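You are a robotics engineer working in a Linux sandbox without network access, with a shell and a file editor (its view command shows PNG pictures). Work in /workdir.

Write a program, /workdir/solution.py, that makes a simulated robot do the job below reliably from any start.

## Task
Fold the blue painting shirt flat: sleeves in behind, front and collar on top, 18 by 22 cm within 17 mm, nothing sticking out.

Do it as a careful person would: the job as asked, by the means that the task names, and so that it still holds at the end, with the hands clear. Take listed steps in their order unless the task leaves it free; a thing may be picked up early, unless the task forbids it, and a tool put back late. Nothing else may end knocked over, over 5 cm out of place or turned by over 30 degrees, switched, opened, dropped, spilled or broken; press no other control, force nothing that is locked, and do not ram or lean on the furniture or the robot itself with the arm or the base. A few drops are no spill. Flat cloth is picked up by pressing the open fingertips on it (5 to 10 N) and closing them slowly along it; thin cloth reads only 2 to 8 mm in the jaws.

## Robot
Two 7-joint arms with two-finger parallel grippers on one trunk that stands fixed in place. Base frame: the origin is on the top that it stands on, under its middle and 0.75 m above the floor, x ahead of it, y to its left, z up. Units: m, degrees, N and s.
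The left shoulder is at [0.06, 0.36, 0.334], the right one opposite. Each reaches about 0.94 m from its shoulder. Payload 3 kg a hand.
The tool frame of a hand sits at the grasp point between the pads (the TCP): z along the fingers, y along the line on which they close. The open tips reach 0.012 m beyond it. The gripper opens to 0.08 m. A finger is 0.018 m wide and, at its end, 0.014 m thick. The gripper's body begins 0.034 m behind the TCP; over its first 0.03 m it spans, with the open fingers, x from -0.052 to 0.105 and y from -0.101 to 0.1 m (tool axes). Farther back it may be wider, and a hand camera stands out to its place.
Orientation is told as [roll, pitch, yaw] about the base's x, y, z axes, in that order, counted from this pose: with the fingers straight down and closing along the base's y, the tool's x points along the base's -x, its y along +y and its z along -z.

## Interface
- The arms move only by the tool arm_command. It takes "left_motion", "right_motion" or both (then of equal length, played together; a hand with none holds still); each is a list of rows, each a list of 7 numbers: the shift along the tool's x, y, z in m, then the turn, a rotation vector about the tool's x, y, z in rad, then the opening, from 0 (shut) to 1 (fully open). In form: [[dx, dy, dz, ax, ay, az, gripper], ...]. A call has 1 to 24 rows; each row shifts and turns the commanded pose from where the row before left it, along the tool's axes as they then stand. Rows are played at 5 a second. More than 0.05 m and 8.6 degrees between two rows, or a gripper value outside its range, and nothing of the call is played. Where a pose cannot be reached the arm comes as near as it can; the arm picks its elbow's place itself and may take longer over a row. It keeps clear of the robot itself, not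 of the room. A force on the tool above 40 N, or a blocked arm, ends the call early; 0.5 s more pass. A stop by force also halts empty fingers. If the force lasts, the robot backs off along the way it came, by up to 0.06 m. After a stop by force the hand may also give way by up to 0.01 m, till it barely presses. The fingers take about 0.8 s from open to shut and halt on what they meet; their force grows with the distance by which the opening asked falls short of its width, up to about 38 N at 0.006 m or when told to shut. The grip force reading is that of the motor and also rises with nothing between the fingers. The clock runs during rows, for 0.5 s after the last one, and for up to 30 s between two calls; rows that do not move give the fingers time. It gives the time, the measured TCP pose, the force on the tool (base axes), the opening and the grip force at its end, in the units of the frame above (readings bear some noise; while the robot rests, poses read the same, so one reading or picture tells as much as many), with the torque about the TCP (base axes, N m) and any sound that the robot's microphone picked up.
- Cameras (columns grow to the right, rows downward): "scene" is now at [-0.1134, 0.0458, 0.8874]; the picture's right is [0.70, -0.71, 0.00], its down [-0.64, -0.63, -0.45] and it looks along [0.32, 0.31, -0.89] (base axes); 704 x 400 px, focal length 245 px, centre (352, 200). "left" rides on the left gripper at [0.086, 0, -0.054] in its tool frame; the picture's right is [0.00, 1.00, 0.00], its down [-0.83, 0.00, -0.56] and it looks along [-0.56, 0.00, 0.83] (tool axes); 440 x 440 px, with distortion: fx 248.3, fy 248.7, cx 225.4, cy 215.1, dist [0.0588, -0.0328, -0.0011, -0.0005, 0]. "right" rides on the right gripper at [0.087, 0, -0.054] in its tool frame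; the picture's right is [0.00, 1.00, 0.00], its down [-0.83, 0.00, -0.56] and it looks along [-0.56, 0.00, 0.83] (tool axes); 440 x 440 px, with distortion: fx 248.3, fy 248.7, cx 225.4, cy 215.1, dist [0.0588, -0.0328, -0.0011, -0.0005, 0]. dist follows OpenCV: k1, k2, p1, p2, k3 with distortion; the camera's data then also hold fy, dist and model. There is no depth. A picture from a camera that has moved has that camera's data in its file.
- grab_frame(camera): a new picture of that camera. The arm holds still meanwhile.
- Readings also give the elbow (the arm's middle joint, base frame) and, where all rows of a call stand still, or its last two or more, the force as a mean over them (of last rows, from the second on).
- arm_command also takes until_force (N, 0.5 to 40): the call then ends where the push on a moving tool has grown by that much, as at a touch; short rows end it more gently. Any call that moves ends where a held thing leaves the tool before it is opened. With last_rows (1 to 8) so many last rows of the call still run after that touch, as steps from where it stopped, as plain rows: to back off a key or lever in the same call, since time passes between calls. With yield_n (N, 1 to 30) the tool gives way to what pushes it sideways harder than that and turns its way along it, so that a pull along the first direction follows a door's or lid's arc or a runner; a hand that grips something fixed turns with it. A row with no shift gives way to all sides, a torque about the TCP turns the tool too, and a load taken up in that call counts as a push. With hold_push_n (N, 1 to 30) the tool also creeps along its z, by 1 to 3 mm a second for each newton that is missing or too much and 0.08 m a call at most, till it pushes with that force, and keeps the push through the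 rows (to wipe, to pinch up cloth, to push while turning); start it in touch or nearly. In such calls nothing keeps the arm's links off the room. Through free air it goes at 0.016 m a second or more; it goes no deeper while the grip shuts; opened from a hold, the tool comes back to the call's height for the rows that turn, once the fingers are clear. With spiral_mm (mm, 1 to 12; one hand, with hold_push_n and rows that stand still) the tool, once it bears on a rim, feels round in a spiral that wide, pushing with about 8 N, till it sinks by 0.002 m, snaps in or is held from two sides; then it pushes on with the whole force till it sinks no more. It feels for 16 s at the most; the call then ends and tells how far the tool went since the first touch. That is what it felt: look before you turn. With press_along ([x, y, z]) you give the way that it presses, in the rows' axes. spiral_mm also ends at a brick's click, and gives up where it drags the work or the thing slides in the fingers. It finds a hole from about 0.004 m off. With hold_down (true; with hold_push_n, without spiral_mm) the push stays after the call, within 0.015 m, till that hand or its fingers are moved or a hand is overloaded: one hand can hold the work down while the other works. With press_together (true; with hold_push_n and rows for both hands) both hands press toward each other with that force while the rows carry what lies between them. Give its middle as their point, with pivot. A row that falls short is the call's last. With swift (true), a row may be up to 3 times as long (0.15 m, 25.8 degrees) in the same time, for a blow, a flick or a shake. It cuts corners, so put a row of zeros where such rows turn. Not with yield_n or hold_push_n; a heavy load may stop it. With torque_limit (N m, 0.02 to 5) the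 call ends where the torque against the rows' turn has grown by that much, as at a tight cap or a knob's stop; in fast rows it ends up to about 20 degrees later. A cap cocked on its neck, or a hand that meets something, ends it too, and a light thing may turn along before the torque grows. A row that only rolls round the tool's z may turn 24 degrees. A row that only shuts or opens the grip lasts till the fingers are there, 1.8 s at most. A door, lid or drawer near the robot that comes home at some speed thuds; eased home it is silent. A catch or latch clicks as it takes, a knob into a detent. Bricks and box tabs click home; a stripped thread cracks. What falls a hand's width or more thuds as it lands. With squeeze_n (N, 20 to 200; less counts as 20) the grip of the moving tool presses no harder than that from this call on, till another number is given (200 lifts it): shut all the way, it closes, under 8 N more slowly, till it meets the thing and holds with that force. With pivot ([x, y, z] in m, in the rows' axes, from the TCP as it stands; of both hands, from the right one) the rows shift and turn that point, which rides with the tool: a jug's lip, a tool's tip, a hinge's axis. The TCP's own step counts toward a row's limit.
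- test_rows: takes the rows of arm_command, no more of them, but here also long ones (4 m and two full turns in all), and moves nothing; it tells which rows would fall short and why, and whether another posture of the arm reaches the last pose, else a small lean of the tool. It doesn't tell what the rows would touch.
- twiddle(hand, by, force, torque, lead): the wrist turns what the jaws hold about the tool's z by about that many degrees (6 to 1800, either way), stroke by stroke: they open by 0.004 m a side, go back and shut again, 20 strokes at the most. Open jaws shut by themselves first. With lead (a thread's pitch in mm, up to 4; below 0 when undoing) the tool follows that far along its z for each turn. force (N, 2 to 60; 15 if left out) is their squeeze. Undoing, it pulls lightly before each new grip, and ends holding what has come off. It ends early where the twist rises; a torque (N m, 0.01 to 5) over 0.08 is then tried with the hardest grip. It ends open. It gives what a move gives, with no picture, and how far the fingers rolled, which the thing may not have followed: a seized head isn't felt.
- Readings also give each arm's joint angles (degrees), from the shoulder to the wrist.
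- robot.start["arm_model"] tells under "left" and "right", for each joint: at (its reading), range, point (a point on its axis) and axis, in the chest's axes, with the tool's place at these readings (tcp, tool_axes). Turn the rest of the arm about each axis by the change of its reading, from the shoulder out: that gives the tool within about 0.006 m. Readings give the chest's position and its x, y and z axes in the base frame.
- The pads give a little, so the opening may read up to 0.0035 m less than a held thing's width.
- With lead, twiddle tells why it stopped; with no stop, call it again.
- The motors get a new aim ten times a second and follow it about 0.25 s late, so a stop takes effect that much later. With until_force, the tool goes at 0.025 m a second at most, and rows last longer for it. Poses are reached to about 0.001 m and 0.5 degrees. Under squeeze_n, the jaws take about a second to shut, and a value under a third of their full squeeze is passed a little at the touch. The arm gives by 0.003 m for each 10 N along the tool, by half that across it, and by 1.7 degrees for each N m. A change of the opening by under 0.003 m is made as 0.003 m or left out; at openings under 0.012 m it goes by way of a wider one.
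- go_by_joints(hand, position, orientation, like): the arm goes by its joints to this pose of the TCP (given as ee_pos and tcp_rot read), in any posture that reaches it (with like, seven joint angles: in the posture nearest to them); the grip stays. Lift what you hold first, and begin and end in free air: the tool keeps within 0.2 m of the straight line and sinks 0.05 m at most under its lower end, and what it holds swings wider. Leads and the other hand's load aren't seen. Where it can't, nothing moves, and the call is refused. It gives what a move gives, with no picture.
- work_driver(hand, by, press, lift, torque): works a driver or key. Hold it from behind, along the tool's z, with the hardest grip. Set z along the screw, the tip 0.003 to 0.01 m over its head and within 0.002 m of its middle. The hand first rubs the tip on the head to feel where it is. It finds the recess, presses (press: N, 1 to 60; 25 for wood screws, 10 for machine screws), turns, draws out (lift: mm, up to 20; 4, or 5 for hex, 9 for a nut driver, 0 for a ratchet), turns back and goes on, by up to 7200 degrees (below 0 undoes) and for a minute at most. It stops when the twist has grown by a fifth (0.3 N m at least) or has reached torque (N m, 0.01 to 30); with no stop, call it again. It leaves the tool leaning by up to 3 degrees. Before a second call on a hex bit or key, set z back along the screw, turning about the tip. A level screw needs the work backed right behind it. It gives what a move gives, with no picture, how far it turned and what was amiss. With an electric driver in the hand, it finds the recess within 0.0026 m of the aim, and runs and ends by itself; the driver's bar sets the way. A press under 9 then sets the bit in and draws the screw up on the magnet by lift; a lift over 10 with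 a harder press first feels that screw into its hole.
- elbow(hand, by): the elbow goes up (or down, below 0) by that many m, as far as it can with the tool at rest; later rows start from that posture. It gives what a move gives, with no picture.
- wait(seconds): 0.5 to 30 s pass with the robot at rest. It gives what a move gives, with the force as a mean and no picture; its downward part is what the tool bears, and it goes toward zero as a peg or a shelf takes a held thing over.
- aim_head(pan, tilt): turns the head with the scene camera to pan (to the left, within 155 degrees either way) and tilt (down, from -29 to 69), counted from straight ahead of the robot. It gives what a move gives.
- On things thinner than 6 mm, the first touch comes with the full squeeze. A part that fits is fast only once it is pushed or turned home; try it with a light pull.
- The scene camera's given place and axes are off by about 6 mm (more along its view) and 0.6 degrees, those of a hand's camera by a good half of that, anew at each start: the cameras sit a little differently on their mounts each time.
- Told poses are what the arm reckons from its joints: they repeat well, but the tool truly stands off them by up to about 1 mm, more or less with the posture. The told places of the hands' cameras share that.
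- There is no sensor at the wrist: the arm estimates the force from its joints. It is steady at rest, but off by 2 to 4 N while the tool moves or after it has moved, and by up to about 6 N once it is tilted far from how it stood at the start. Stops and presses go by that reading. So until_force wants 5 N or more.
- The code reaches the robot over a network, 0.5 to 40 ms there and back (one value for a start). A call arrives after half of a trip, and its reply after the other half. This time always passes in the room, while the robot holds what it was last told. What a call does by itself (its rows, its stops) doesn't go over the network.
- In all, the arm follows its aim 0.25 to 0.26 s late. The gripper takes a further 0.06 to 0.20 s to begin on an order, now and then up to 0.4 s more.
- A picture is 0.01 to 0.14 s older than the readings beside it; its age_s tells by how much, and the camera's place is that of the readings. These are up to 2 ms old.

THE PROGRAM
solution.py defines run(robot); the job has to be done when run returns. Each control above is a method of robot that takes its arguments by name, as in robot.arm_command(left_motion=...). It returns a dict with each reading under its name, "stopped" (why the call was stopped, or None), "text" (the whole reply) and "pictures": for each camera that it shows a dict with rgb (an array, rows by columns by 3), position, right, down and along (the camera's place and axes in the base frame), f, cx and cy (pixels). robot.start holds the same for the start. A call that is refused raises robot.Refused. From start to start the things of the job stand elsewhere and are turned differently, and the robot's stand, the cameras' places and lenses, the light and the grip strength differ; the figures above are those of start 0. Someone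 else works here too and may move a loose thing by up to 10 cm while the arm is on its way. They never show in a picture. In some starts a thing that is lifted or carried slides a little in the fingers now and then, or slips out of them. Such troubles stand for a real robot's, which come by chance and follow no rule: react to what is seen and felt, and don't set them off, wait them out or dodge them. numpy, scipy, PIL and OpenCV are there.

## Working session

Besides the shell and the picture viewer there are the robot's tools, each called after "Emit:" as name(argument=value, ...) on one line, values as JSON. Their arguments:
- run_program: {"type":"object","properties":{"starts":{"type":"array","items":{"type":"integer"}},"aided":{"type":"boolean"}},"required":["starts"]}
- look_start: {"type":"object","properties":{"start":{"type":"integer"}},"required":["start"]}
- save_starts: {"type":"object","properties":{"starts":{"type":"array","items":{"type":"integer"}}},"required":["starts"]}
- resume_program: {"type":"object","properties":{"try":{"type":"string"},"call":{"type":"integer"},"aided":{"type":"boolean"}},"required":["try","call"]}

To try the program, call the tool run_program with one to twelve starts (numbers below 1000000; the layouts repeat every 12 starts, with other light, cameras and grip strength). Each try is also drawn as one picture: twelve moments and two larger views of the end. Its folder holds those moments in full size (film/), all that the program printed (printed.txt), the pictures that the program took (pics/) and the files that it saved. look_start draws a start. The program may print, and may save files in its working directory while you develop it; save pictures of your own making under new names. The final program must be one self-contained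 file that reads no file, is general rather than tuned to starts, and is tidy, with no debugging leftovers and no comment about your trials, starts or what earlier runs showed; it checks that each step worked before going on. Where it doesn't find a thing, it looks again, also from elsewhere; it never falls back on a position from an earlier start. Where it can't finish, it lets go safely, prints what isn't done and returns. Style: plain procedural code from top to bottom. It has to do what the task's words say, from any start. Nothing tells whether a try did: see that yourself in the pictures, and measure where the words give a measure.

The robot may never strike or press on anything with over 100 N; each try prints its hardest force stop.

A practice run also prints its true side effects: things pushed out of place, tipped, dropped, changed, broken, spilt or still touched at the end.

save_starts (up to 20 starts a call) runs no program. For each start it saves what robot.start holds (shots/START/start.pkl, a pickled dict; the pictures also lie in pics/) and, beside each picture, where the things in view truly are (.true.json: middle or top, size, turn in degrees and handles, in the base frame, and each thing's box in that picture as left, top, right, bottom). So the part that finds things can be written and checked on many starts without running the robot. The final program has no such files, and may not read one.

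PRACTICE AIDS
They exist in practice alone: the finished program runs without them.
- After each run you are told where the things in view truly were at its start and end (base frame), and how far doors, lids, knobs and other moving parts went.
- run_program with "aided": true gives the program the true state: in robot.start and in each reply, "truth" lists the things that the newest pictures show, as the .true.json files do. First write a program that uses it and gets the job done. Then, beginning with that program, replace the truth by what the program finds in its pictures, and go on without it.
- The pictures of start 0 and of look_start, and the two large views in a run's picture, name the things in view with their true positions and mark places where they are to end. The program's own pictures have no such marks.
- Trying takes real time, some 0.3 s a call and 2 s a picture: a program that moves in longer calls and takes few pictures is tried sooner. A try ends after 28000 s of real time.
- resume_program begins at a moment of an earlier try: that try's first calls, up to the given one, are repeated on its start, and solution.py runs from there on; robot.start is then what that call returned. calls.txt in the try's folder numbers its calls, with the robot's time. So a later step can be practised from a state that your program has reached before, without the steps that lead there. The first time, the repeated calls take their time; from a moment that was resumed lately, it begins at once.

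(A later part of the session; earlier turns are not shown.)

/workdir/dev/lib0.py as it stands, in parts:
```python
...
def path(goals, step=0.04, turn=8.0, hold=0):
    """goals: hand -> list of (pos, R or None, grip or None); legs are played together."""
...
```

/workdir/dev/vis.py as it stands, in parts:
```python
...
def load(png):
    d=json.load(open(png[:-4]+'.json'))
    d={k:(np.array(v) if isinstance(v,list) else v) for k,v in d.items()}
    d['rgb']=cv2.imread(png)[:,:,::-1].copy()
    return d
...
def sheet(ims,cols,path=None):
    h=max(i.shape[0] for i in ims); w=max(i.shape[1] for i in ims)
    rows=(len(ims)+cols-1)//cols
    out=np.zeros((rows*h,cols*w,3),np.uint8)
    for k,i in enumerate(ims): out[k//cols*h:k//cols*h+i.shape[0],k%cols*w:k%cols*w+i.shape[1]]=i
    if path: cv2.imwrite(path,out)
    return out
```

```bash
cd /workdir; cat dev/steps.py; echo ------; cat dev/dbg.py; echo ------; cat dev/e1.py; echo -----; cat dev/sh.py; echo ----; cat dev/vis.py; ls runs
```

```text
# ---------------------------------------------------------------- opening the shirt out

def tip_toward(shirt, direction, near=None, radius=0.035):
    """The outline's farthest point in a direction, near a place if one is given."""
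    outline = shirt["outline"]
    if near is not None:
        outline = outline[np.linalg.norm(outline - near, axis=1) < radius]
    if len(outline) == 0:
        return None
    reach = outline @ direction
    return outline[reach > reach.max() - 0.001].mean(axis=0)


def outward_at(shirt, tip):
    """The direction in which the cloth points at a tip of its outline."""
    inside = shirt["inside"]
    return normalised(tip - inside[np.linalg.norm(inside - tip, axis=1) < 0.035].mean(axis=0))


def take_tip(hand, shirt, tip):
    """Pinches a tip of the shirt after a close look at it; tells whether the hand holds it."""
    outward = outward_at(shirt, tip)
    pose = grasp_pose(hand, tip - 0.015 * outward, heading_of(outward), 0.04)
    require(pose is not None, "a tip of the shirt is out of reach")
    move({hand: way_to(hand, changed(pose, z=0.11))})
    close = cloth_on_table(picture(hand))
    seen = tip_toward(close, outward, tip) if close else None
    if seen is None or np.linalg.norm(seen - tip) > 0.025:
        return False
    if pinch({hand: changed(pose, place=seen - 0.015 * outward, z=0.025)}):
        let_go(hand)
        return False
    return True


def tips_of(shirt):
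    """The corners of the shirt's hull that lie on the table, those that stand out most first."""
    hull = cv2.convexHull((shirt["outline"] / PIXEL).astype(np.float32))
    tips = cv2.approxPolyDP(hull, 6, True)[:, 0].astype(float) * PIXEL
    middle = shirt["inside"].mean(axis=0)
    return sorted((tip for tip in tips if tip[1] > 0.015), key=lambda tip: -np.linalg.norm(tip - middle))


def take_first_tip(wanted=None):
    """The left hand takes the tip that stands out most, or the one nearest to a wanted place."""
    for attempt in range(5):
        shirt = survey()
        tips = [tip for tip in tips_of(shirt) if grasp_pose("left", tip, 0, 0.04) is not None]
        require(tips, "no tip of the shirt is within reach")
        if wanted is not None:
            tips.sort(key=lambda tip: np.linalg.norm(tip - wanted))
        if take_tip("left", shirt, tips[max(attempt - 2, 0) % len(tips)]):
            return
    require(False, "the shirt could not be picked up")


def trail_from_left_hand():
    """Lets the shirt hang from the left hand and lays it out in a line, far end first."""
    now = pose_now("left")
    over = np.clip(now[:2], (0.2, 0.15), (0.42, 0.22))
    carry({"left": [changed(now, z=0.08), pose_at(over, 0.42, now[3]), pose_at((0.15, 0.18), 0.56, 0)]},
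          step=0.045, rest=3)
    carry({"left": [pose_at((0.16, 0.18), 0.53, 0), pose_at((0.54, 0.0), 0.11, 0)]})


def take_far_end(hand, view, direction):
    """Takes the end of the trailing shirt that lies farthest in a direction."""
    for attempt in range(3):
        move({hand: way_to(hand, view)[:2]})
        shirt = cloth_on_table(picture(hand))
        require(shirt, "the shirt's far end is not to be seen")
        if take_tip(hand, shirt, tip_toward(shirt, direction)):
            return
    require(False, "the shirt's far end could not be picked up")


def side_by_side(middle, z, span, heading):
    """Places of both hands about a middle, the left one toward the heading."""
    return {hand: np.append(middle + sign * span / 2 * unit(heading), z) for hand, sign in zip(HANDS, (1, -1))}


def span_now():
    return np.linalg.norm(pose_now("left")[:3] - pose_now("right")[:3])


def hold_up():
    """Holds the shirt up before the head's camera, pulled taut between the hands."""
    span = span_now()
    across = heading_for(270.0) - 360.0
    middle = to_table([0.35, -0.01])
    places = side_by_side(middle, 0.52, min(span, 0.42), across)
    raised = {hand: changed(pose_now(hand), z=max(pose_now(hand)[2], 0.11)) for hand in HANDS}
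    carry({hand: [raised[hand], pose_at(places[hand], 0.52, heading_for(0.0))] for hand in HANDS}, step=0.04)
    places = side_by_side(middle, 0.52, SHIRT_SPAN, across)
    command(rows_through({hand: [changed(pose_now(hand), place=places[hand][:2])] for hand in HANDS}, 0.01, 0),
            until_force=5)
    places = side_by_side(middle, 0.52, span_now() - 0.012, across)
    carry({hand: [changed(pose_now(hand), place=places[hand][:2])] for hand in HANDS}, rest=2)


def hanging_shirt():
    """The shirt between the hands, by distance from the right hand and depth under the hands."""
    start, end = (to_base(pose_now(hand)[:3]) for hand in ("right", "left"))
    places = grid((-0.15, -0.04), (span_now() + 0.15, min(start[2], 0.56)))
    points = start + places[..., :1] * normalised(end - start) - places[..., 1:] * np.array([0.0, 0.0, 1.0])
    shirt = cloth_in(picture("scene"), places, points)
    require(shirt, "the shirt is not to be seen between the hands")
    return shirt


def begin(robot):
    state["robot"] = robot
    state["reading"] = robot.start
    state["opening"] = {hand: FULL_OPENING for hand in HANDS}

------

import time, json
T0 = time.time()
_command = command
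def command(rows, **options):
    r = _command(rows, **options)
    x = state['reading']
    print('%5.1f/%3.0f n=%d %s' % (x['clock'], time.time() - T0, len(next(iter(rows.values()))), ','.join(options)),
          *['| %s %s F%s w%.1f g%.0f' % (h[0], ' '.join('%.3f' % v for v in pose_now(h)[:3]) + ' %.0f' % pose_now(h)[3], np.round(x[h + '_wrist_force']).astype(int), 1000 * x[h + '_grip_width'], x[h + '_grip_force']) for h in rows], (r or '')[:100])
    return r
_picture = picture
def picture(camera):
    r = state['robot'].grab_frame(camera=camera)
    for t in r.get('truth', []):
        if 'shirt' in t['name'] and 'axes' in state:
            print('      truth', camera, [np.round(to_table(p), 3).tolist() for p in t['own_corners'] + [t['neck']]], t['lies_open'], t['top_z'])
            state['truth'] = t
    return r['pictures'][camera]
_set_table = set_table
def set_table(corner, heading):
    print('TABLE', list(map(float, corner)), heading)
    _set_table(corner, heading)
def resume(robot, corner, heading):
    begin(robot); set_table(np.array(corner), heading)
    for h in HANDS:
        w = robot.start[h + '_grip_width']
        state['opening'][h] = 0.0 if w < 0.015 else w

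------
def run(robot):
    begin(robot)
    find_table()
    take_first_tip()
    trail_from_left_hand()
    take_far_end("right", view_pose((0.22, 0.14), 0.30, 90), unit(155))
    hold_up()
    s = hanging_shirt()
    print('span', span_now(), s['area'], s['print'], s['outline'].max(0))
-----
import sys,glob; sys.path.insert(0,'/workdir/dev')
from vis import *
import os
run=sys.argv[1]; pat=sys.argv[2] if len(sys.argv)>2 else ''; cols=int(sys.argv[3]) if len(sys.argv)>3 else 4; sc=float(sys.argv[4]) if len(sys.argv)>4 else 1
d=sorted(glob.glob(f'/workdir/runs/{run}*'))[-1]
ims=[]
for f in sorted(glob.glob(d+'/pics/*.png')):
    b=os.path.basename(f)
    if b.startswith('000_'): continue
    if pat and not any(p in b for p in pat.split(',')): continue
    im=cv2.imread(f)
    if 'scene' in b: im=im[:,132:572].copy()
    else: im=im[::-1,::-1].copy()
    im=cv2.resize(im,None,fx=sc,fy=sc,interpolation=cv2.INTER_AREA if sc<1 else cv2.INTER_CUBIC)
    cv2.putText(im,b[:-4],(4,14),0,0.45,(0,0,255),1)
    ims.append(im)
sheet(ims,cols,'/workdir/pics/m0.png'); print(len(ims))
----
import numpy as np, cv2, json, pickle
def load(png):
    d=json.load(open(png[:-4]+'.json'))
    d={k:(np.array(v) if isinstance(v,list) else v) for k,v in d.items()}
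    d['rgb']=cv2.imread(png)[:,:,::-1].copy()
    return d
def project(pic,P):
    P=np.asarray(P,float); d=P-pic['position']
    z=d@pic['along']; zz=np.maximum(z,1e-3); x=d@pic['right']/zz; y=d@pic['down']/zz
    if 'dist' in pic:
        k1,k2,p1,p2,k3=pic['dist']; r2=np.minimum(x*x+y*y,2.2); s=1+k1*r2+k2*r2*r2+k3*r2**3
        x,y=x*s+2*p1*x*y+p2*(r2+2*x*x), y*s+p1*(r2+2*y*y)+2*p2*x*y
    uv=np.stack([pic['cx']+pic['f']*x,pic['cy']+pic.get('fy',pic['f'])*y],-1)
    uv[z<1e-3]=-1e4
    return uv
def top(pic,x0=-0.2,x1=0.8,y0=-0.5,y1=0.5,res=0.002,z=0.0,grid=True):
    xs=np.arange(x1,x0,-res); ys=np.arange(y1,y0,-res)
    X,Y=np.meshgrid(xs,ys,indexing='ij')
    uv=project(pic,np.stack([X,Y,np.full_like(X,z)],-1)).astype(np.float32)
    im=cv2.remap(pic['rgb'],uv[...,0],uv[...,1],cv2.INTER_CUBIC)[:,:,::-1].copy()
    if grid:
        for x in np.arange(np.ceil(x0*10),x1*10)/10:
            for y in np.arange(np.ceil(y0*10),y1*10)/10:
                cv2.drawMarker(im,(int(round((y1-y)/res)),int(round((x1-x)/res))),(0,0,255),cv2.MARKER_CROSS,10 if abs(x)+abs(y)<1e-6 else 4,1)
    return im
def sheet(ims,cols,path=None):
    h=max(i.shape[0] for i in ims); w=max(i.shape[1] for i in ims)
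    rows=(len(ims)+cols-1)//cols
    out=np.zeros((rows*h,cols*w,3),np.uint8)
    for k,i in enumerate(ims): out[k//cols*h:k//cols*h+i.shape[0],k%cols*w:k%cols*w+i.shape[1]]=i
    if path: cv2.imwrite(path,out)
    return out
002_start1
003_start0
004_start0
005_start0
006_start0
007_start0
008_start0
009_start0
010_start0
011_start0
012_start7
013_start7
```

```bash
cd /workdir; cat dev/core.py dev/steps.py dev/dbg.py dev/e1.py > solution.py; python -c "import solution"
```

```text
(no output)
```

Emit:
run_program(starts=[0,4,7], aided=true)

```text
start 0: the program ran to its end; ended at 66 s after 27 calls; force stops 0; side effects: smock is still touched; picture: runs/014_start0/film.png
truly, at the start (base frame, m): blue painting shirt middle [0.295, 0.14, 0.022], its own corners (two of the hem, then the upper outer ends) [[0.301, 0.196, 0.003], [0.298, 0.134, 0.002], [0.225, 0.143, 0.001], [0.416, 0.12, 0.002]], the middle of its top edge [0.302, 0.083, 0.002], 22% lying open
truly, at the end (base frame, m): blue painting shirt middle [0.359, -0.032, 0.418], its own corners (two of the hem, then the upper outer ends) [[0.357, 0.091, 0.208], [0.369, -0.191, 0.231], [0.368, -0.261, 0.496], [0.336, 0.233, 0.506]], the middle of its top edge [0.389, -0.015, 0.427], 16% lying open
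072, 0.002], [0.431, 0.18, 0.002]] 0.22 0.065
TABLE [0.7406569850797011, -0.10251408387529173] 135.28084177711906
  8.4/  6 n=3  | l 0.341 0.028 0.387 90 F[1 1 0] w80.1 g0 | r 0.160 0.465 0.451 90 F[ 0  1 -1] w80.1 g0 
      truth left [[0.522, 0.097, 0.003], [0.481, 0.143, 0.002], [0.539, 0.188, 0.001], [0.387, 0.07, 0.002], [0.442, 0.177, 0.002]] 0.22 0.065
 13.9/  9 n=24  | l 0.381 0.057 0.208 -79 F[ 0  2 -1] w39.9 g0 
 16.6/ 11 n=11  | l 0.399 0.071 0.111 -152 F[-1  0  0] w39.9 g0 
      truth left [[0.522, 0.097, 0.003], [0.481, 0.143, 0.002], [0.539, 0.188, 0.001], [0.387, 0.07, 0.002], [0.442, 0.177, 0.002]] 0.22 0.065
 17.8/ 14 n=3  | l 0.403 0.067 0.039 -152 F[-1  1  0] w39.9 g0 
 19.7/ 22 n=6 until_force | l 0.403 0.068 0.018 -152 F[0 0 2] w39.9 g0 stopped in row 6 (left hand): the force on the tool changed by as much as was asked; the commanded p
 31.4/ 78 n=6 hold_push_n | l 0.402 0.068 0.016 -152 F[-2 -2  7] w4.3 g12 
 36.7/103 n=24  | l 0.235 0.173 0.510 -51 F[-1  0  1] w3.7 g10 
 39.3/113 n=10  | l 0.151 0.184 0.557 -0 F[ 0  0 -1] w3.7 g9 
 43.5/132 n=18  | l 0.540 -0.000 0.109 0 F[ 0 -2  1] w3.7 g9 
 46.2/142 n=11  | r 0.220 0.098 0.207 90 F[-2  0  2] w80.1 g0 
      truth right [[0.267, 0.098, 0.002], [0.22, 0.189, 0.002], [0.129, 0.137, 0.001], [0.552, -0.0, 0.095], [0.345, 0.058, 0.002]] 0.39 0.109
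 49.8/157 n=15  | r 0.116 0.124 0.110 185 F[ 0 -2  1] w39.9 g0 
      truth right [[0.267, 0.098, 0.002], [0.22, 0.189, 0.002], [0.129, 0.137, 0.001], [0.552, -0.0, 0.095], [0.345, 0.058, 0.002]] 0.39 0.109
 51.1/164 n=3  | r 0.118 0.118 0.039 185 F[ 0 -2  0] w39.9 g0 
 53.0/172 n=6 until_force | r 0.117 0.116 0.018 185 F[-2 -1  3] w39.9 g0 stopped in row 6 (right hand): the force on the tool changed by as much as was asked; the commanded 
 57.1/192 n=6 hold_push_n | r 0.116 0.116 0.017 185 F[ 0 -2  8] w3.6 g37 
 62.0/221 n=22  | l 0.490 0.060 0.520 45 F[ 0  0 -2] w3.7 g10 | r 0.195 0.356 0.518 45 F[ 0  1 -1] w3.2 g38 
 64.5/232 n=6 until_force | l 0.517 0.033 0.520 45 F[ 0 -2  0] w3.7 g9 | r 0.168 0.385 0.518 45 F[-2  2  2] w3.2 g38 stopped in row 6 (left hand): the force on the tool changed by as much as was asked; the commanded p
 65.7/236 n=3  | l 0.513 0.037 0.520 45 F[-1 -2 -2] w3.6 g8 | r 0.173 0.381 0.518 45 F[1 2 0] w3.2 g38 
      truth scene [[0.409, 0.132, 0.208], [0.202, 0.324, 0.231], [0.153, 0.375, 0.496], [0.524, 0.046, 0.506], [0.311, 0.185, 0.427]] 0.16 0.523
span 0.48420562780702997 0.09949899999999999 2.2e-05 [0.479 0.325]

start 4: the program ran to its end; ended at 55 s after 27 calls; force stops 0; side effects: smock is still touched; picture: runs/014_start4/film.png
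truly, at the start (base frame, m): blue painting shirt middle [0.165, 0.003, 0.022], its own corners (two of the hem, then the upper outer ends) [[0.175, 0.058, 0.003], [0.167, -0.004, 0.002], [0.095, 0.013, 0.001], [0.284, -0.028, 0.002]], the middle of its top edge [0.166, -0.055, 0.002], 22% lying open
truly, at the end (base frame, m): blue painting shirt middle [0.379, 0.01, 0.45], its own corners (two of the hem, then the upper outer ends) [[0.404, 0.046, 0.382], [0.373, -0.024, 0.234], [0.356, -0.173, 0.493], [0.337, 0.155, 0.508]], the middle of its top edge [0.394, -0.076, 0.463], 17% lying open
.386, 0.182, 0.002], [0.45, 0.285, 0.002]] 0.22 0.065
TABLE [0.6679701519491564, -0.1712153759886476] 134.8651771383473
  7.2/  5 n=3  | l 0.340 0.028 0.386 90 F[ 0 -2  1] w80.0 g0 | r 0.155 0.365 0.450 90 F[ 0 -2 -1] w80.0 g0 
      truth left [[0.51, 0.188, 0.003], [0.472, 0.237, 0.002], [0.535, 0.276, 0.001], [0.372, 0.171, 0.002], [0.436, 0.274, 0.002]] 0.22 0.065
 12.7/  8 n=24  | l 0.379 0.128 0.209 -76 F[ 3  0 -2] w40.0 g0 
 15.5/ 10 n=11  | l 0.395 0.171 0.111 -148 F[1 2 1] w40.0 g0 
      truth left [[0.51, 0.188, 0.003], [0.472, 0.237, 0.002], [0.535, 0.276, 0.001], [0.372, 0.171, 0.002], [0.436, 0.274, 0.002]] 0.22 0.065
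 16.7/ 13 n=3  | l 0.389 0.169 0.038 -148 F[ 1 -1  1] w40.0 g0 
 18.6/ 21 n=6 until_force | l 0.388 0.171 0.017 -147 F[ 2 -1  3] w40.0 g0 stopped in row 6 (left hand): the force on the tool changed by as much as was asked; the commanded p
 21.8/ 37 n=6 hold_push_n | l 0.388 0.171 0.017 -148 F[1 0 4] w4.6 g17 
 27.1/ 63 n=24  | l 0.223 0.175 0.516 -44 F[ 1 -1 -2] w3.2 g28 
 29.7/ 74 n=9  | l 0.152 0.178 0.558 0 F[ 2  2 -1] w3.0 g28 
 34.6/ 98 n=18  | l 0.541 -0.002 0.111 -0 F[1 0 1] w3.0 g28 
 37.7/118 n=9  | r 0.220 0.098 0.208 90 F[ 0  0 -1] w80.0 g0 
      truth right [[0.399, 0.071, 0.049], [0.299, 0.073, 0.002], [0.322, 0.131, 0.001], [0.554, -0.002, 0.1], [0.35, 0.066, 0.018]] 0.23 0.115
 41.5/138 n=12  | r 0.321 0.151 0.109 153 F[ 0 -1  0] w40.0 g0 
      truth right [[0.399, 0.071, 0.049], [0.299, 0.073, 0.002], [0.322, 0.131, 0.001], [0.554, -0.002, 0.1], [0.351, 0.067, 0.018]] 0.23 0.115
 42.8/146 n=3  | r 0.319 0.144 0.039 153 F[ 0 -1  0] w40.0 g0 
 44.7/158 n=6 until_force | r 0.318 0.145 0.016 153 F[1 1 1] w40.0 g0 stopped in row 6 (right hand): the force on the tool changed by as much as was asked; the commanded 
 47.1/173 n=6 hold_push_n | r 0.318 0.144 0.016 153 F[ 2 -1  7] w7.4 g19 
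 51.2/194 n=18  | l 0.439 0.012 0.519 45 F[ 0  0 -1] w3.0 g28 | r 0.237 0.210 0.517 46 F[0 1 0] w6.7 g16 
 53.4/203 n=12 until_force | l 0.459 -0.008 0.519 45 F[ 3 -3  2] w3.0 g28 | r 0.217 0.231 0.517 45 F[ 0  3 -1] w6.9 g18 stopped in row 4 (left hand): the force on the tool changed by as much as was asked; the commanded p
 54.5/208 n=3  | l 0.455 -0.005 0.519 45 F[ 2 -2  0] w3.0 g28 | r 0.222 0.228 0.517 45 F[0 2 1] w6.9 g18 
      truth scene [[0.341, 0.035, 0.382], [0.312, 0.105, 0.234], [0.219, 0.222, 0.493], [0.465, 0.004, 0.508], [0.261, 0.127, 0.463]] 0.17 0.524
span 0.32920476910275764 0.044775999999999996 0.0 [0.3   0.244]

start 7: the program ran to its end; ended at 56 s after 28 calls; force stops 0; side effects: smock is still touched; picture: runs/014_start7/film.png
truly, at the start (base frame, m): blue painting shirt middle [0.217, 0.022, 0.022], its own corners (two of the hem, then the upper outer ends) [[0.254, 0.064, 0.003], [0.216, 0.015, 0.002], [0.162, 0.066, 0.001], [0.303, -0.066, 0.002]], the middle of its top edge [0.189, -0.028, 0.002], 22% lying open
truly, at the end (base frame, m): blue painting shirt middle [0.367, 0.037, 0.446], its own corners (two of the hem, then the upper outer ends) [[0.387, 0.155, 0.337], [0.352, -0.03, 0.267], [0.345, -0.201, 0.507], [0.337, 0.182, 0.505]], the middle of its top edge [0.415, -0.005, 0.402], 19% lying open
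 0.065
TABLE [0.6757276478214941, -0.17472764782149408] 135.0
  8.0/  5 n=3  | l 0.340 0.028 0.388 90 F[ 2 -2 -1] w80.0 g0 | r 0.163 0.368 0.450 90 F[-1 -4 -1] w80.0 g0 
      truth left [[0.467, 0.129, 0.003], [0.459, 0.191, 0.002], [0.533, 0.193, 0.001], [0.34, 0.187, 0.002], [0.448, 0.24, 0.002]] 0.22 0.065
 13.5/  9 n=24  | l 0.347 0.128 0.213 -76 F[0 0 1] w40.0 g0 
 16.4/ 10 n=12  | l 0.350 0.175 0.110 -155 F[ 1 -1  1] w40.0 g0 
      truth left [[0.467, 0.129, 0.003], [0.459, 0.191, 0.002], [0.533, 0.193, 0.001], [0.34, 0.187, 0.002], [0.448, 0.24, 0.002]] 0.22 0.065
 17.7/ 13 n=3  | l 0.356 0.175 0.039 -154 F[2 0 1] w40.0 g0 
 19.6/ 21 n=6 until_force | l 0.356 0.176 0.019 -155 F[ 2 -2  4] w40.0 g0 stopped in row 6 (left hand): the force on the tool changed by as much as was asked; the commanded p
 22.9/ 38 n=6 hold_push_n | l 0.356 0.176 0.018 -155 F[ 1 -1  8] w4.0 g30 
 28.3/ 61 n=24  | l 0.220 0.178 0.512 -52 F[2 0 0] w3.7 g30 
 30.3/ 71 n=10  | l 0.158 0.180 0.554 -5 F[ 1 -1  0] w3.5 g30 
 31.1/ 74 n=1  | l 0.158 0.180 0.555 -4 F[ 0 -1  0] w3.5 g30 
 35.6/ 98 n=18  | l 0.541 -0.000 0.110 -0 F[ 1 -1  0] w3.5 g30 
 38.0/110 n=9  | r 0.221 0.098 0.207 90 F[0 0 2] w80.0 g0 
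      truth right [[0.443, 0.052, 0.002], [0.329, 0.106, 0.002], [0.206, 0.066, 0.001], [0.553, -0.001, 0.094], [0.376, 0.017, 0.006]] 0.25 0.115
 41.9/132 n=16  | r 0.208 0.068 0.111 184 F[ 1 -2  2] w40.0 g0 
      truth right [[0.443, 0.052, 0.002], [0.329, 0.106, 0.002], [0.206, 0.066, 0.001], [0.553, -0.001, 0.094], [0.376, 0.017, 0.006]] 0.25 0.115
 43.2/139 n=3  | r 0.212 0.058 0.039 185 F[1 0 0] w40.0 g0 
 45.2/149 n=6 until_force | r 0.212 0.057 0.014 184 F[ 1 -1  1] w40.0 g0 stopped in row 6 (right hand): the force on the tool changed by as much as was asked; the commanded 
 47.8/163 n=6 hold_push_n | r 0.213 0.057 0.014 184 F[ 1 -1  5] w4.3 g21 
 52.7/196 n=22  | l 0.470 -0.009 0.521 45 F[ 1 -1  1] w3.5 g30 | r 0.226 0.238 0.518 45 F[ 2 -1 -1] w4.3 g21 
 54.6/206 n=9 until_force | l 0.486 -0.025 0.520 45 F[ 1 -4  1] w3.5 g30 | r 0.208 0.253 0.517 45 F[ 0 -1  1] w4.3 g21 stopped in row 4 (left hand): the force on the tool changed by as much as was asked; the commanded p
 55.8/211 n=3  | l 0.482 -0.021 0.520 45 F[ 2 -3  1] w3.5 g30 | r 0.212 0.250 0.517 45 F[-1 -2  1] w4.3 g21 
      truth scene [[0.437, -0.029, 0.337], [0.331, 0.127, 0.267], [0.215, 0.252, 0.507], [0.492, -0.013, 0.505], [0.304, 0.064, 0.402]] 0.2 0.526
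span 0.38221105426190904 0.06566 0.0 [0.386 0.262]
```

```bash
cd /workdir; ls runs
```

```text
002_start1
003_start0
004_start0
005_start0
006_start0
007_start0
008_start0
009_start0
010_start0
011_start0
012_start7
013_start7
014_start0
014_start4
014_start7
```

```bash
cd /workdir; cat > dev/sh.py <<'EOF'
import sys,glob; sys.path.insert(0,'/workdir/dev')
from vis import *
import os
run=sys.argv[1]; pat=sys.argv[2] if len(sys.argv)>2 else ''; cols=int(sys.argv[3]) if len(sys.argv)>3 else 4; sc=float(sys.argv[4]) if len(sys.argv)>4 else 1
skip=int(sys.argv[5]) if len(sys.argv)>5 else 0
ims=[]
for d in sorted(glob.glob(f'/workdir/runs/{run}*')):
  fs=[f for f in sorted(glob.glob(d+'/pics/*.png')) if not os.path.basename(f).startswith('000_') and (not pat or any(p in os.path.basename(f) for p in pat.split(',')))]
  for f in fs[skip:]:
    b=os.path.basename(f)
    im=cv2.imread(f)
    if 'scene' in b: im=im[:,132:572].copy()
    else: im=im[::-1,::-1].copy()
    im=cv2.resize(im,None,fx=sc,fy=sc,interpolation=cv2.INTER_AREA if sc<1 else cv2.INTER_CUBIC)
    cv2.putText(im,d.split('start')[-1]+' '+b[:-4],(4,14),0,0.45,(0,0,255),1)
    ims.append(im)
sheet(ims,cols,'/workdir/pics/m0.png'); print(len(ims))
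EOF
python dev/sh.py 014 '' 5 0.8 2
```

```text
15
```

View /workdir/pics/m0.png

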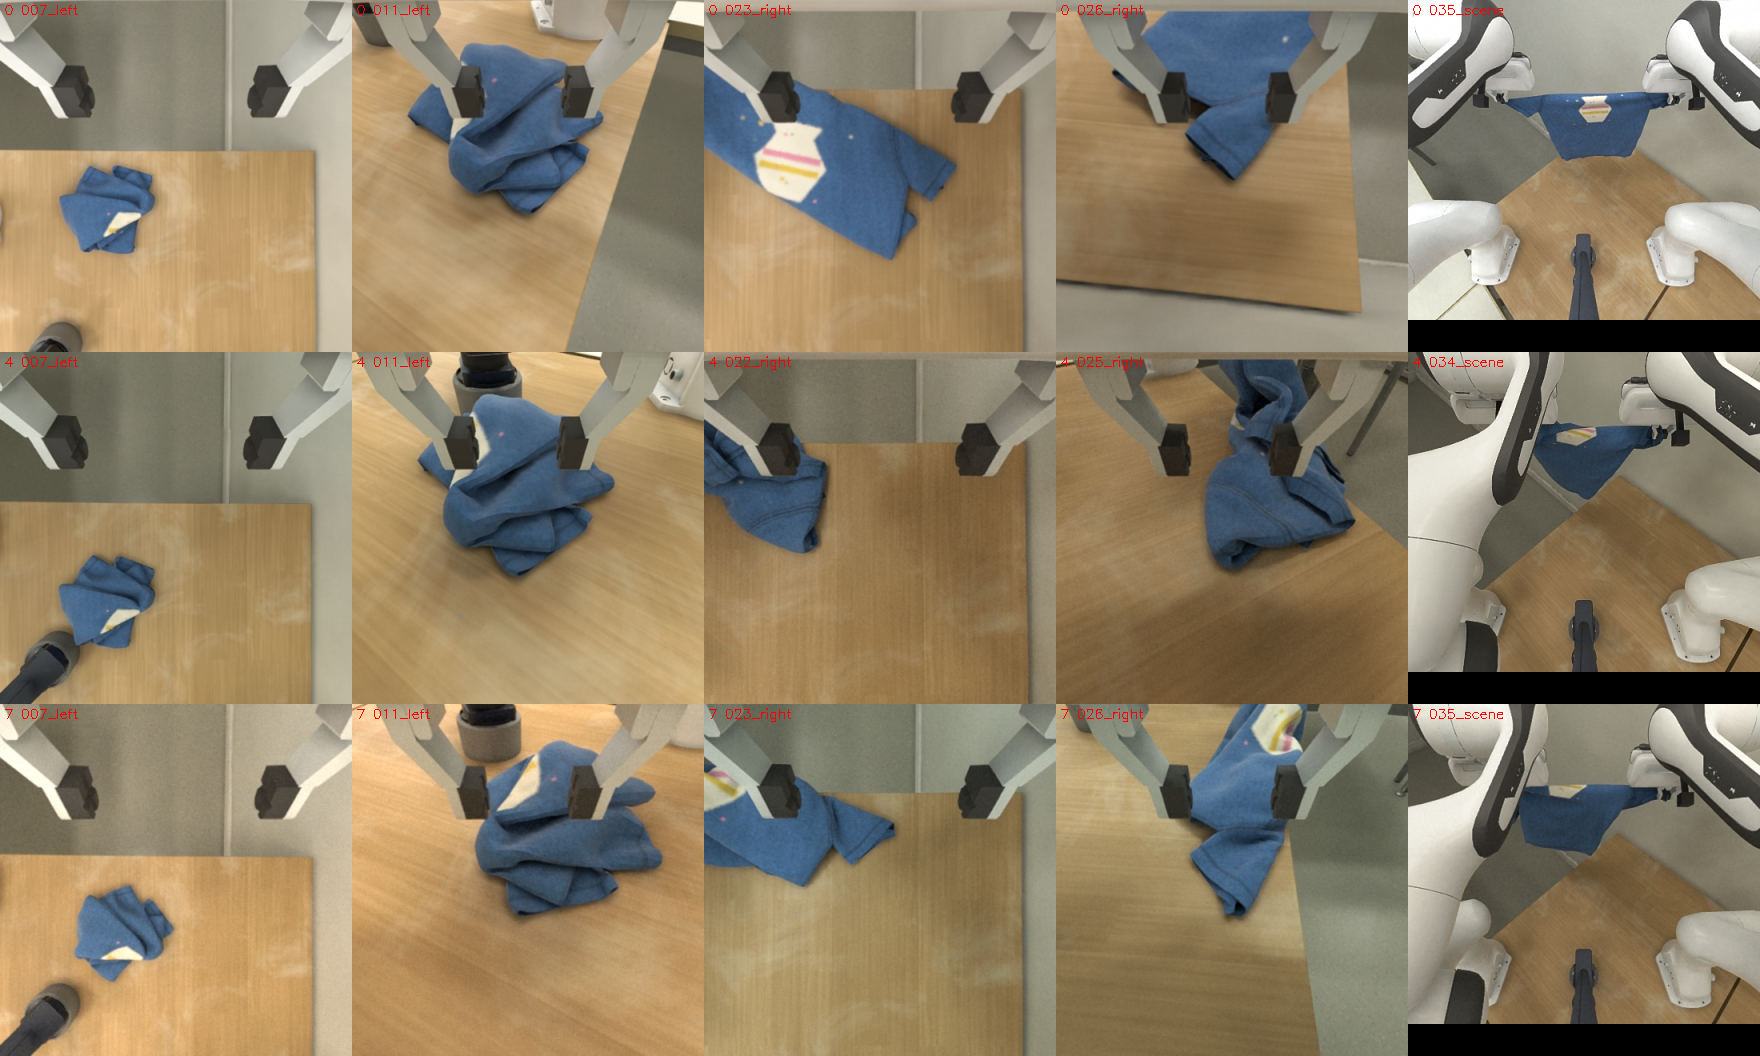

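```bash
cd /workdir; python dev/sh.py 014 '011_left' 3 1.4; cat runs/014_start7/calls.txt | cut -c1-200 | head -40; ls runs/014_start7 runs/014_start7/film; head -30 runs/014_start7/printed.txt | cut -c1-200
```

```text
3
1 2.6 s arm_command
2 3.8 s aim_head
3 3.8 s grab_frame
4 6.7 s arm_command
5 6.7 s grab_frame
6 8.0 s arm_command
7 8.0 s grab_frame
8 13.5 s arm_command
9 16.4 s arm_command
10 16.5 s grab_frame
11 17.7 s arm_command
12 19.6 s arm_command
13 22.9 s arm_command
14 28.3 s arm_command
15 30.3 s arm_command
16 31.1 s arm_command
17 35.6 s arm_command
18 38.0 s arm_command
19 38.0 s grab_frame
20 41.9 s arm_command
21 42.0 s grab_frame
22 43.2 s arm_command
23 45.2 s arm_command
24 47.8 s arm_command
25 52.7 s arm_command
26 54.6 s arm_command
27 55.8 s arm_command
28 55.9 s grab_frame
runs/014_start7:
calls.txt
film
film.png
pics
printed.txt
solution.py

runs/014_start7/film:
00_0s.png
01_4s.png
02_13s.png
03_20s.png
04_28s.png
05_36s.png
06_36s.png
07_42s.png
08_48s.png
09_55s.png
10_56s.png
11_56s.png
TABLE [0.0, 0.0] 180.0
  2.6/  1 n=10  | l -0.369 -0.360 0.420 -30 F[ 0 -2  1] w80.0 g0 | r -0.300 0.320 0.451 45 F[-1 -3 -1] w80.0 g0 
      truth scene [[-0.254, -0.064, 0.003], [-0.216, -0.015, 0.002], [-0.162, -0.066, 0.001], [-0.303, 0.066, 0.002], [-0.189, 0.028, 0.002]] 0.22 0.065
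TABLE [0.663749927315079, -0.1691829997284367] 134.59933188087967
  6.7/  4 n=11  | l 0.269 0.019 0.357 90 F[ 2 -1  0] w80.0 g0 
      truth left [[0.454, 0.128, 0.003], [0.446, 0.189, 0.002], [0.52, 0.192, 0.001], [0.327, 0.184, 0.002], [0.434, 0.239, 0.002]] 0.22 0.065
TABLE [0.6757276478214941, -0.17472764782149408] 135.0
  8.0/  5 n=3  | l 0.340 0.028 0.388 90 F[ 2 -2 -1] w80.0 g0 | r 0.163 0.368 0.450 90 F[-1 -4 -1] w80.0 g0 
      truth left [[0.467, 0.129, 0.003], [0.459, 0.191, 0.002], [0.533, 0.193, 0.001], [0.34, 0.187, 0.002], [0.448, 0.24, 0.002]] 0.22 0.065
 13.5/  9 n=24  | l 0.347 0.128 0.213 -76 F[0 0 1] w40.0 g0 
 16.4/ 10 n=12  | l 0.350 0.175 0.110 -155 F[ 1 -1  1] w40.0 g0 
      truth left [[0.467, 0.129, 0.003], [0.459, 0.191, 0.002], [0.533, 0.193, 0.001], [0.34, 0.187, 0.002], [0.448, 0.24, 0.002]] 0.22 0.065
 17.7/ 13 n=3  | l 0.356 0.175 0.039 -154 F[2 0 1] w40.0 g0 
 19.6/ 21 n=6 until_force | l 0.356 0.176 0.019 -155 F[ 2 -2  4] w40.0 g0 stopped in row 6 (left hand): the force on the tool changed by as much as was asked; the commanded p
 22.9/ 38 n=6 hold_push_n | l 0.356 0.176 0.018 -155 F[ 1 -1  8] w4.0 g30 
 28.3/ 61 n=24  | l 0.220 0.178 0.512 -52 F[2 0 0] w3.7 g30 
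 30.3/ 71 n=10  | l 0.158 0.180 0.554 -5 F[ 1 -1  0] w3.5 g30 
 31.1/ 74 n=1  | l 0.158 0.180 0.555 -4 F[ 0 -1  0] w3.5 g30 
 35.6/ 98 n=18  | l 0.541 -0.000 0.110 -0 F[ 1 -1  0] w3.5 g30 
 38.0/110 n=9  | r 0.221 0.098 0.207 90 F[0 0 2] w80.0 g0 
      truth right [[0.443, 0.052, 0.002], [0.329, 0.106, 0.002], [0.206, 0.066, 0.001], [0.553, -0.001, 0.094], [0.376, 0.017, 0.006]] 0.25 0.115
 41.9/132 n=16  | r 0.208 0.068 0.111 184 F[ 1 -2  2] w40.0 g0 
      truth right [[0.443, 0.052, 0.002], [0.329, 0.106, 0.002], [0.206, 0.066, 0.001], [0.553, -0.001, 0.094], [0.376, 0.017, 0.006]] 0.25 0.115
 43.2/139 n=3  | r 0.212 0.058 0.039 185 F[1 0 0] w40.0 g0 
 45.2/149 n=6 until_force | r 0.212 0.057 0.014 184 F[ 1 -1  1] w40.0 g0 stopped in row 6 (right hand): the force on the tool changed by as much as was asked; the commanded 
 47.8/163 n=6 hold_push_n | r 0.213 0.057 0.014 184 F[ 1 -1  5] w4.3 g21 
 52.7/196 n=22  | l 0.470 -0.009 0.521 45 F[ 1 -1  1] w3.5 g30 | r 0.226 0.238 0.518 45 F[ 2 -1 -1] w4.3 g21 
 54.6/206 n=9 until_force | l 0.486 -0.025 0.520 45 F[ 1 -4  1] w3.5 g30 | r 0.208 0.253 0.517 45 F[ 0 -1  1] w4.3 g21 stopped in row 4 (left hand): the force on the tool changed by as much as was ask
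 55.8/211 n=3  | l 0.482 -0.021 0.520 45 F[ 2 -3  1] w3.5 g30 | r 0.212 0.250 0.517 45 F[-1 -2  1] w4.3 g21 
      truth scene [[0.437, -0.029, 0.337], [0.331, 0.127, 0.267], [0.215, 0.252, 0.507], [0.492, -0.013, 0.505], [0.304, 0.064, 0.402]] 0.2 0.526
```

View /workdir/pics/m0.png

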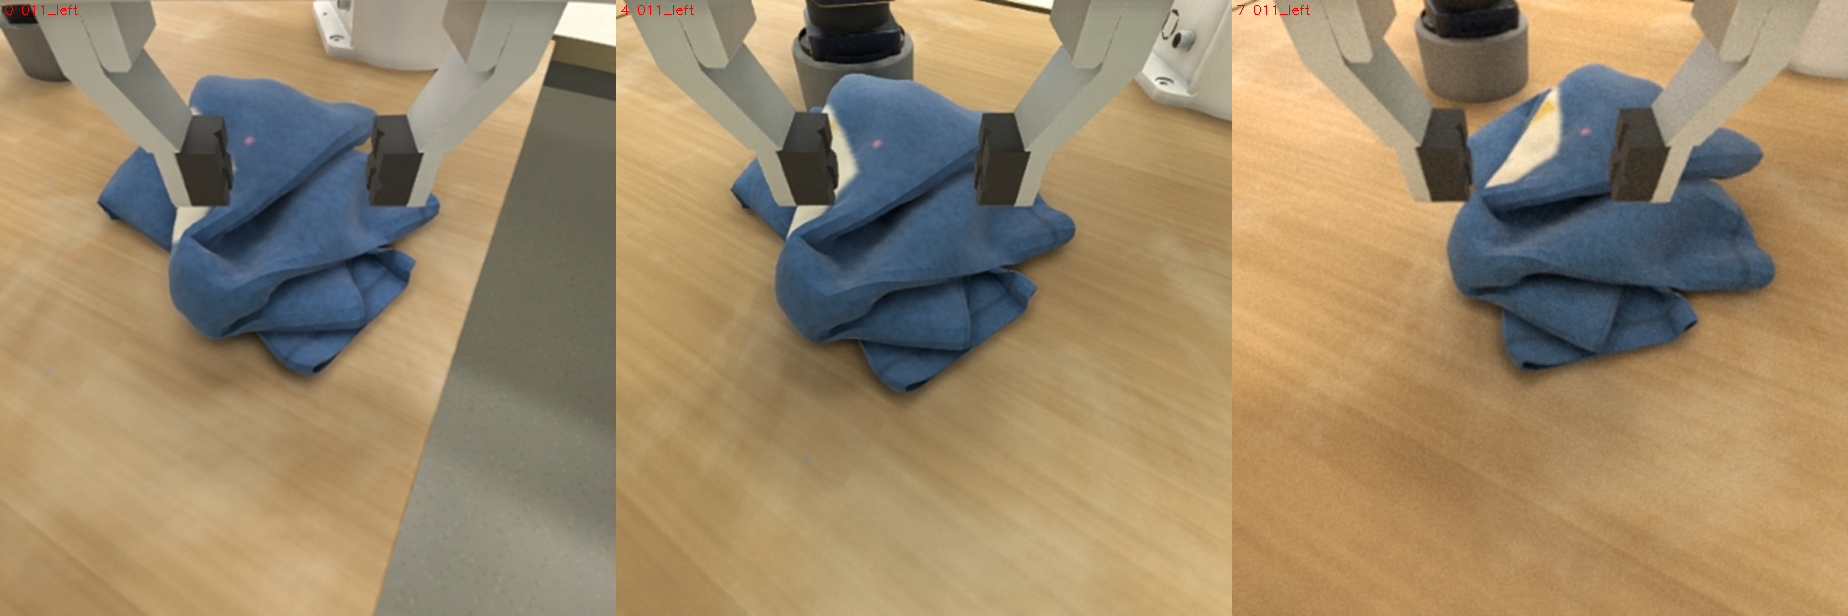

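View /workdir/runs/014_start7/film.png

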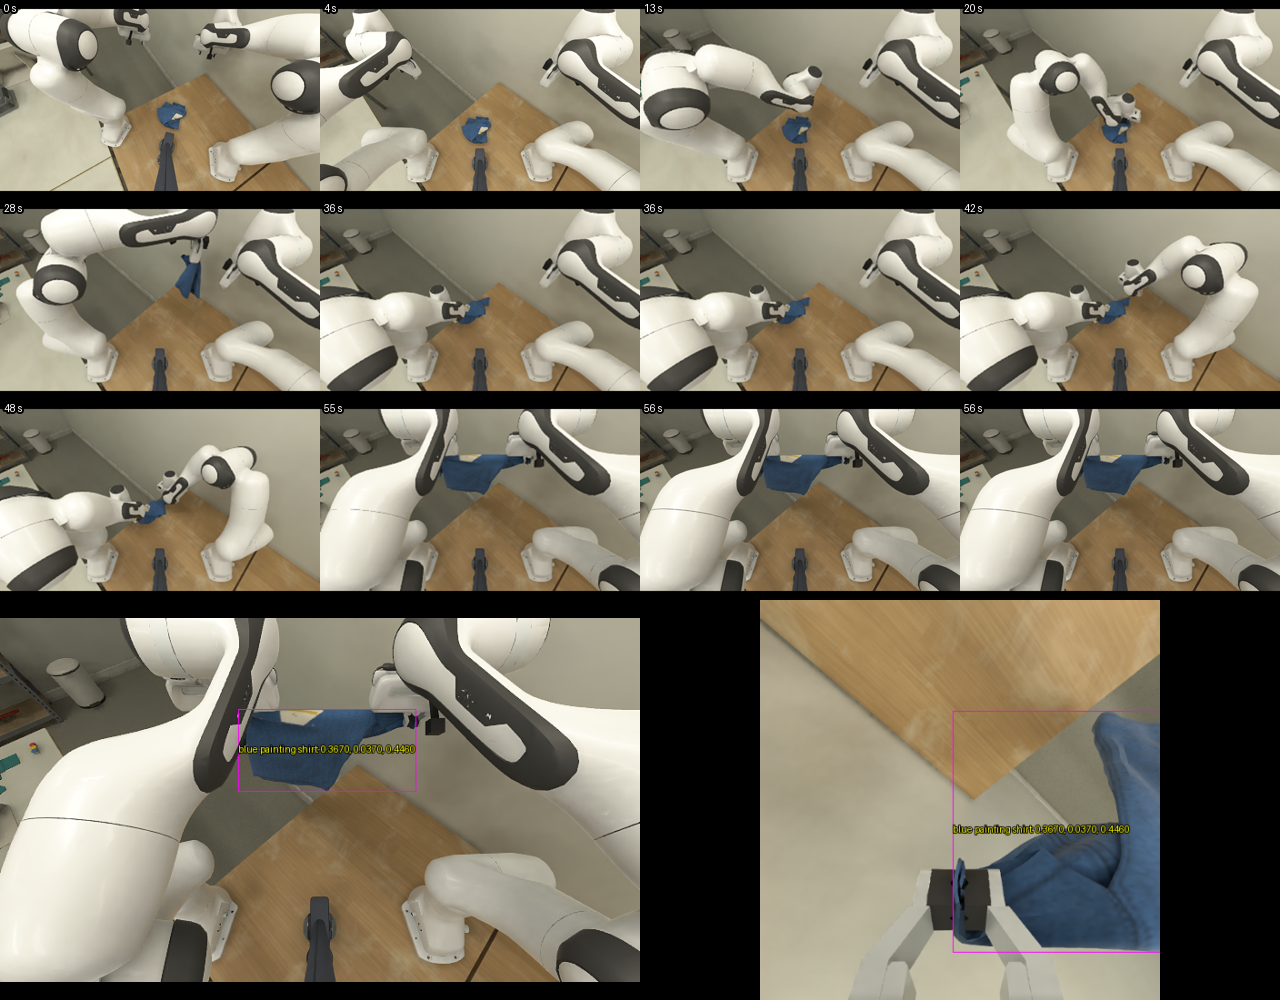

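```bash
cd /workdir; python - <<'EOF'
import pickle, numpy as np
s=pickle.load(open('shots/0/start.pkl','rb'))
m=s['arm_model']['left']
print(type(m), m.keys() if isinstance(m,dict) else '')
for k,v in m.items():
    if isinstance(v,list) and isinstance(v[0],dict):
        for j in v: print(j)
    else: print(k,v)
EOF
python - <<'EOF'
import sys; sys.path.insert(0,'/workdir/dev')
from vis import *
im=cv2.imread('/workdir/runs/014_start0/pics/035_scene.png')[:,:,::-1].astype(float)
for p in [(130,375),(135,378),(160,340),(140,410),(60,350),(220,350)]:
    c=im[p]; print(p,c,(c[2]-c[0])/(c[2]+c[0]+12))
EOF
```

```text
<class 'dict'> dict_keys(['at', 'range', 'point', 'axis', 'slides', 'tcp', 'tool_axes'])
at [0.21, -25.58, 0.86, 148.84, 0.62, 56.78, 0.93]
range [[-164.0, 164.0], [-99.0, 99.0], [-164.0, 164.0], [6.0, 174.0], [-164.0, 164.0], [-33.0, 179.0], [-209.0, 119.0]]
point [[0.06, 0.36, 0.0], [0.06, 0.36, 0.0], [-0.0765, 0.3605, 0.2851], [-0.0021, 0.359, 0.3207], [0.3643, 0.3536, 0.1791], [0.3643, 0.3536, 0.1791], [0.4522, 0.3524, 0.072]]
axis [[0.0, 0.0, -1.0], [0.0037, 1.0, 0.0], [0.4318, -0.0016, -0.902], [0.0172, 0.9998, 0.0064], [-0.8361, 0.0108, 0.5484], [0.0112, 0.9999, -0.0026], [0.0007, 0.0026, 1.0]]
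slides [False, False, False, False, False, False, False]
tcp [0.4521, 0.3521, -0.028]
tool_axes [[-1.0, -0.0049, 0.0007], [-0.0049, 1.0, -0.0026], [-0.0007, -0.0026, -1.0]]
(130, 375) [151. 141. 123.] -0.0979020979020979
(135, 378) [201. 174. 167.] -0.08947368421052632
(160, 340) [ 60.  81. 104.] 0.25
(140, 410) [ 54.  76. 103.] 0.28994082840236685
(60, 350) [176. 175. 165.] -0.031161473087818695
(220, 350) [135. 113.  85.] -0.21551724137931033
```

```bash
cd /workdir; python - <<'EOF'
import pickle, numpy as np
s=pickle.load(open('shots/0/start.pkl','rb'))
m=s['arm_model']['right']
for k,v in m.items(): print(k,v)
for i in range(20):
    s=pickle.load(open(f'shots/{i}/start.pkl','rb'))
    print(i,s['left_joint angles'],s['right_joint angles'], s['left_ee_pos'], s['right_ee_pos'], s['arm_model']['left']['point'][0])
EOF
```

```text
at [21.54, 14.74, 6.49, 101.91, -1.84, 63.46, 28.62]
range [[-164.0, 164.0], [-99.0, 99.0], [-164.0, 164.0], [6.0, 174.0], [-164.0, 164.0], [-33.0, 179.0], [-209.0, 119.0]]
point [[0.06, -0.36, 0.0], [0.06, -0.36, 0.0], [0.1348, -0.3305, 0.3056], [0.2051, -0.2927, 0.2848], [0.5402, -0.1127, 0.1869], [0.5402, -0.1127, 0.1869], [0.6174, -0.0706, 0.0799]]
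axis [[0.0, 0.0, 1.0], [-0.3672, 0.9302, 0.0], [0.2366, 0.0934, 0.9671], [-0.4664, 0.8841, 0.0287], [0.7851, 0.4288, -0.4469], [-0.4793, 0.8776, 0.0], [0.0, -0.0001, -1.0]]
slides [False, False, False, False, False, False, False]
tcp [0.6174, -0.0706, -0.0201]
tool_axes [[-1.0, -0.0004, 0.0], [-0.0004, 1.0, -0.0001], [0.0, -0.0001, -1.0]]
0 [0.2, -25.6, 0.9, 148.8, 0.6, 56.8, 0.9] [21.5, 14.7, 6.5, 101.9, -1.8, 63.5, 28.6] [0.4521, 0.3523, 0.3059] [0.6174, -0.0704, 0.3139] [0.06, 0.36, 0.0]
1 [-2.8, -37.7, -1.2, 149.6, -0.7, 68.0, -3.4] [29.6, 25.7, 4.5, 89.3, -2.2, 65.1, 34.5] [0.4067, 0.3851, 0.3611] [0.63, 0.0143, 0.289] [0.06, 0.36, 0.0]
2 [-14.0, -33.9, 4.6, 162.5, 3.3, 51.4, -12.2] [24.1, 10.3, 4.8, 103.9, -1.0, 65.9, 29.2] [0.3873, 0.4158, 0.2598] [0.5954, -0.0688, 0.3415] [0.06, 0.36, 0.0]
3 [-14.5, -18.9, 0.5, 139.2, 0.2, 59.6, -14.3] [26.7, -10.2, 4.9, 130.1, 1.0, 60.0, 31.0] [0.4843, 0.4661, 0.3304] [0.4737, -0.1032, 0.3323] [0.06, 0.36, 0.0]
4 [-0.9, -14.9, 1.1, 146.2, 0.4, 48.8, -0.2] [18.9, -14.6, 8.6, 138.5, 2.6, 56.0, 25.6] [0.4889, 0.3586, 0.2623] [0.4613, -0.1486, 0.3071] [0.06, 0.36, 0.0]
5 [-5.8, -26.2, 1.6, 148.0, 0.7, 58.2, -4.7] [24.8, 25.6, 5.0, 95.0, -2.4, 59.5, 30.3] [0.4513, 0.3886, 0.3145] [0.6467, -0.0332, 0.2525] [0.06, 0.36, 0.0]
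6 [-15.2, -16.2, 1.3, 142.7, 0.5, 53.5, -14.3] [31.4, 13.2, 6.2, 107.3, -1.6, 59.6, 38.2] [0.4841, 0.4647, 0.2914] [0.5486, 0.0099, 0.2926] [0.06, 0.36, 0.0]
7 [-2.9, -6.7, 2.7, 132.3, 0.4, 54.4, -0.5] [21.9, 7.5, 4.1, 116.4, -0.7, 56.2, 26.4] [0.5536, 0.3615, 0.2942] [0.5774, -0.1081, 0.2837] [0.06, 0.36, 0.0]
8 [-18.4, -23.7, -0.4, 140.3, -0.2, 63.4, -18.7] [29.8, 31.3, 4.7, 81.9, -2.6, 67.0, 34.9] [0.4544, 0.4947, 0.3516] [0.6505, 0.03, 0.2797] [0.06, 0.36, 0.0]
9 [-8.0, -13.8, 1.0, 138.4, 0.3, 55.4, -7.2] [34.5, 2.7, 6.1, 117.2, -0.3, 60.1, 40.7] [0.5124, 0.4155, 0.3037] [0.4856, 0.0029, 0.3191] [0.06, 0.36, 0.0]
10 [-23.7, -23.2, 2.0, 138.2, 0.9, 64.9, -22.1] [22.4, 22.1, 4.4, 97.7, -1.9, 60.2, 27.4] [0.4533, 0.5142, 0.362] [0.6495, -0.0688, 0.2698] [0.06, 0.36, 0.0]
11 [-8.3, -8.8, 0.8, 139.2, 0.0, 49.6, -7.7] [30.9, 15.1, 4.8, 96.5, -1.4, 68.4, 36.1] [0.5233, 0.4209, 0.2662] [0.5809, 0.008, 0.3464] [0.06, 0.36, 0.0]
12 [-17.8, -18.3, 0.7, 145.1, 0.3, 53.2, -17.3] [29.2, 17.2, 6.2, 97.2, -2.0, 65.6, 36.0] [0.465, 0.4847, 0.289] [0.5891, 0.0068, 0.321] [0.06, 0.36, 0.0]
13 [-13.3, -31.3, -1.0, 144.8, -0.6, 66.5, -13.9] [25.4, 28.7, 4.8, 85.2, -2.5, 66.3, 30.7] [0.4274, 0.455, 0.3622] [0.6673, -0.0194, 0.286] [0.06, 0.36, 0.0]
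14 [-12.0, -33.8, -1.0, 146.7, -0.6, 67.1, -12.6] [26.0, 26.5, 4.7, 83.3, -2.3, 70.2, 31.1] [0.4169, 0.4433, 0.362] [0.6606, -0.0165, 0.3215] [0.06, 0.36, 0.0]
15 [0.5, -28.8, 4.4, 146.5, 2.4, 62.3, 3.3] [30.5, -3.9, 5.9, 121.6, 0.5, 62.4, 36.3] [0.4449, 0.3243, 0.3383] [0.4831, -0.0464, 0.3425] [0.06, 0.36, 0.0]
16 [1.8, -9.0, -1.4, 131.6, -0.3, 57.4, 0.6] [16.0, -2.9, 5.3, 123.8, 0.3, 59.1, 21.1] [0.5483, 0.3569, 0.3145] [0.5499, -0.1684, 0.3201] [0.06, 0.36, 0.0]
17 [-11.8, -15.1, -0.8, 141.6, -0.2, 53.5, -12.4] [29.1, -4.0, 5.9, 127.6, 0.5, 56.4, 34.7] [0.4925, 0.4567, 0.2916] [0.4805, -0.0653, 0.3038] [0.06, 0.36, 0.0]
18 [-9.0, -16.7, 1.2, 146.6, 0.5, 50.0, -8.1] [24.8, 19.1, 4.0, 102.5, -1.5, 58.4, 29.4] [0.48, 0.4172, 0.2703] [0.6225, -0.0556, 0.2679] [0.06, 0.36, 0.0]
19 [4.3, -4.2, -0.3, 123.3, 0.0, 60.9, 4.0] [24.3, -7.8, 5.0, 140.2, 0.9, 47.6, 28.6] [0.5815, 0.3239, 0.3335] [0.4665, -0.1316, 0.2533] [0.06, 0.36, 0.0]
```

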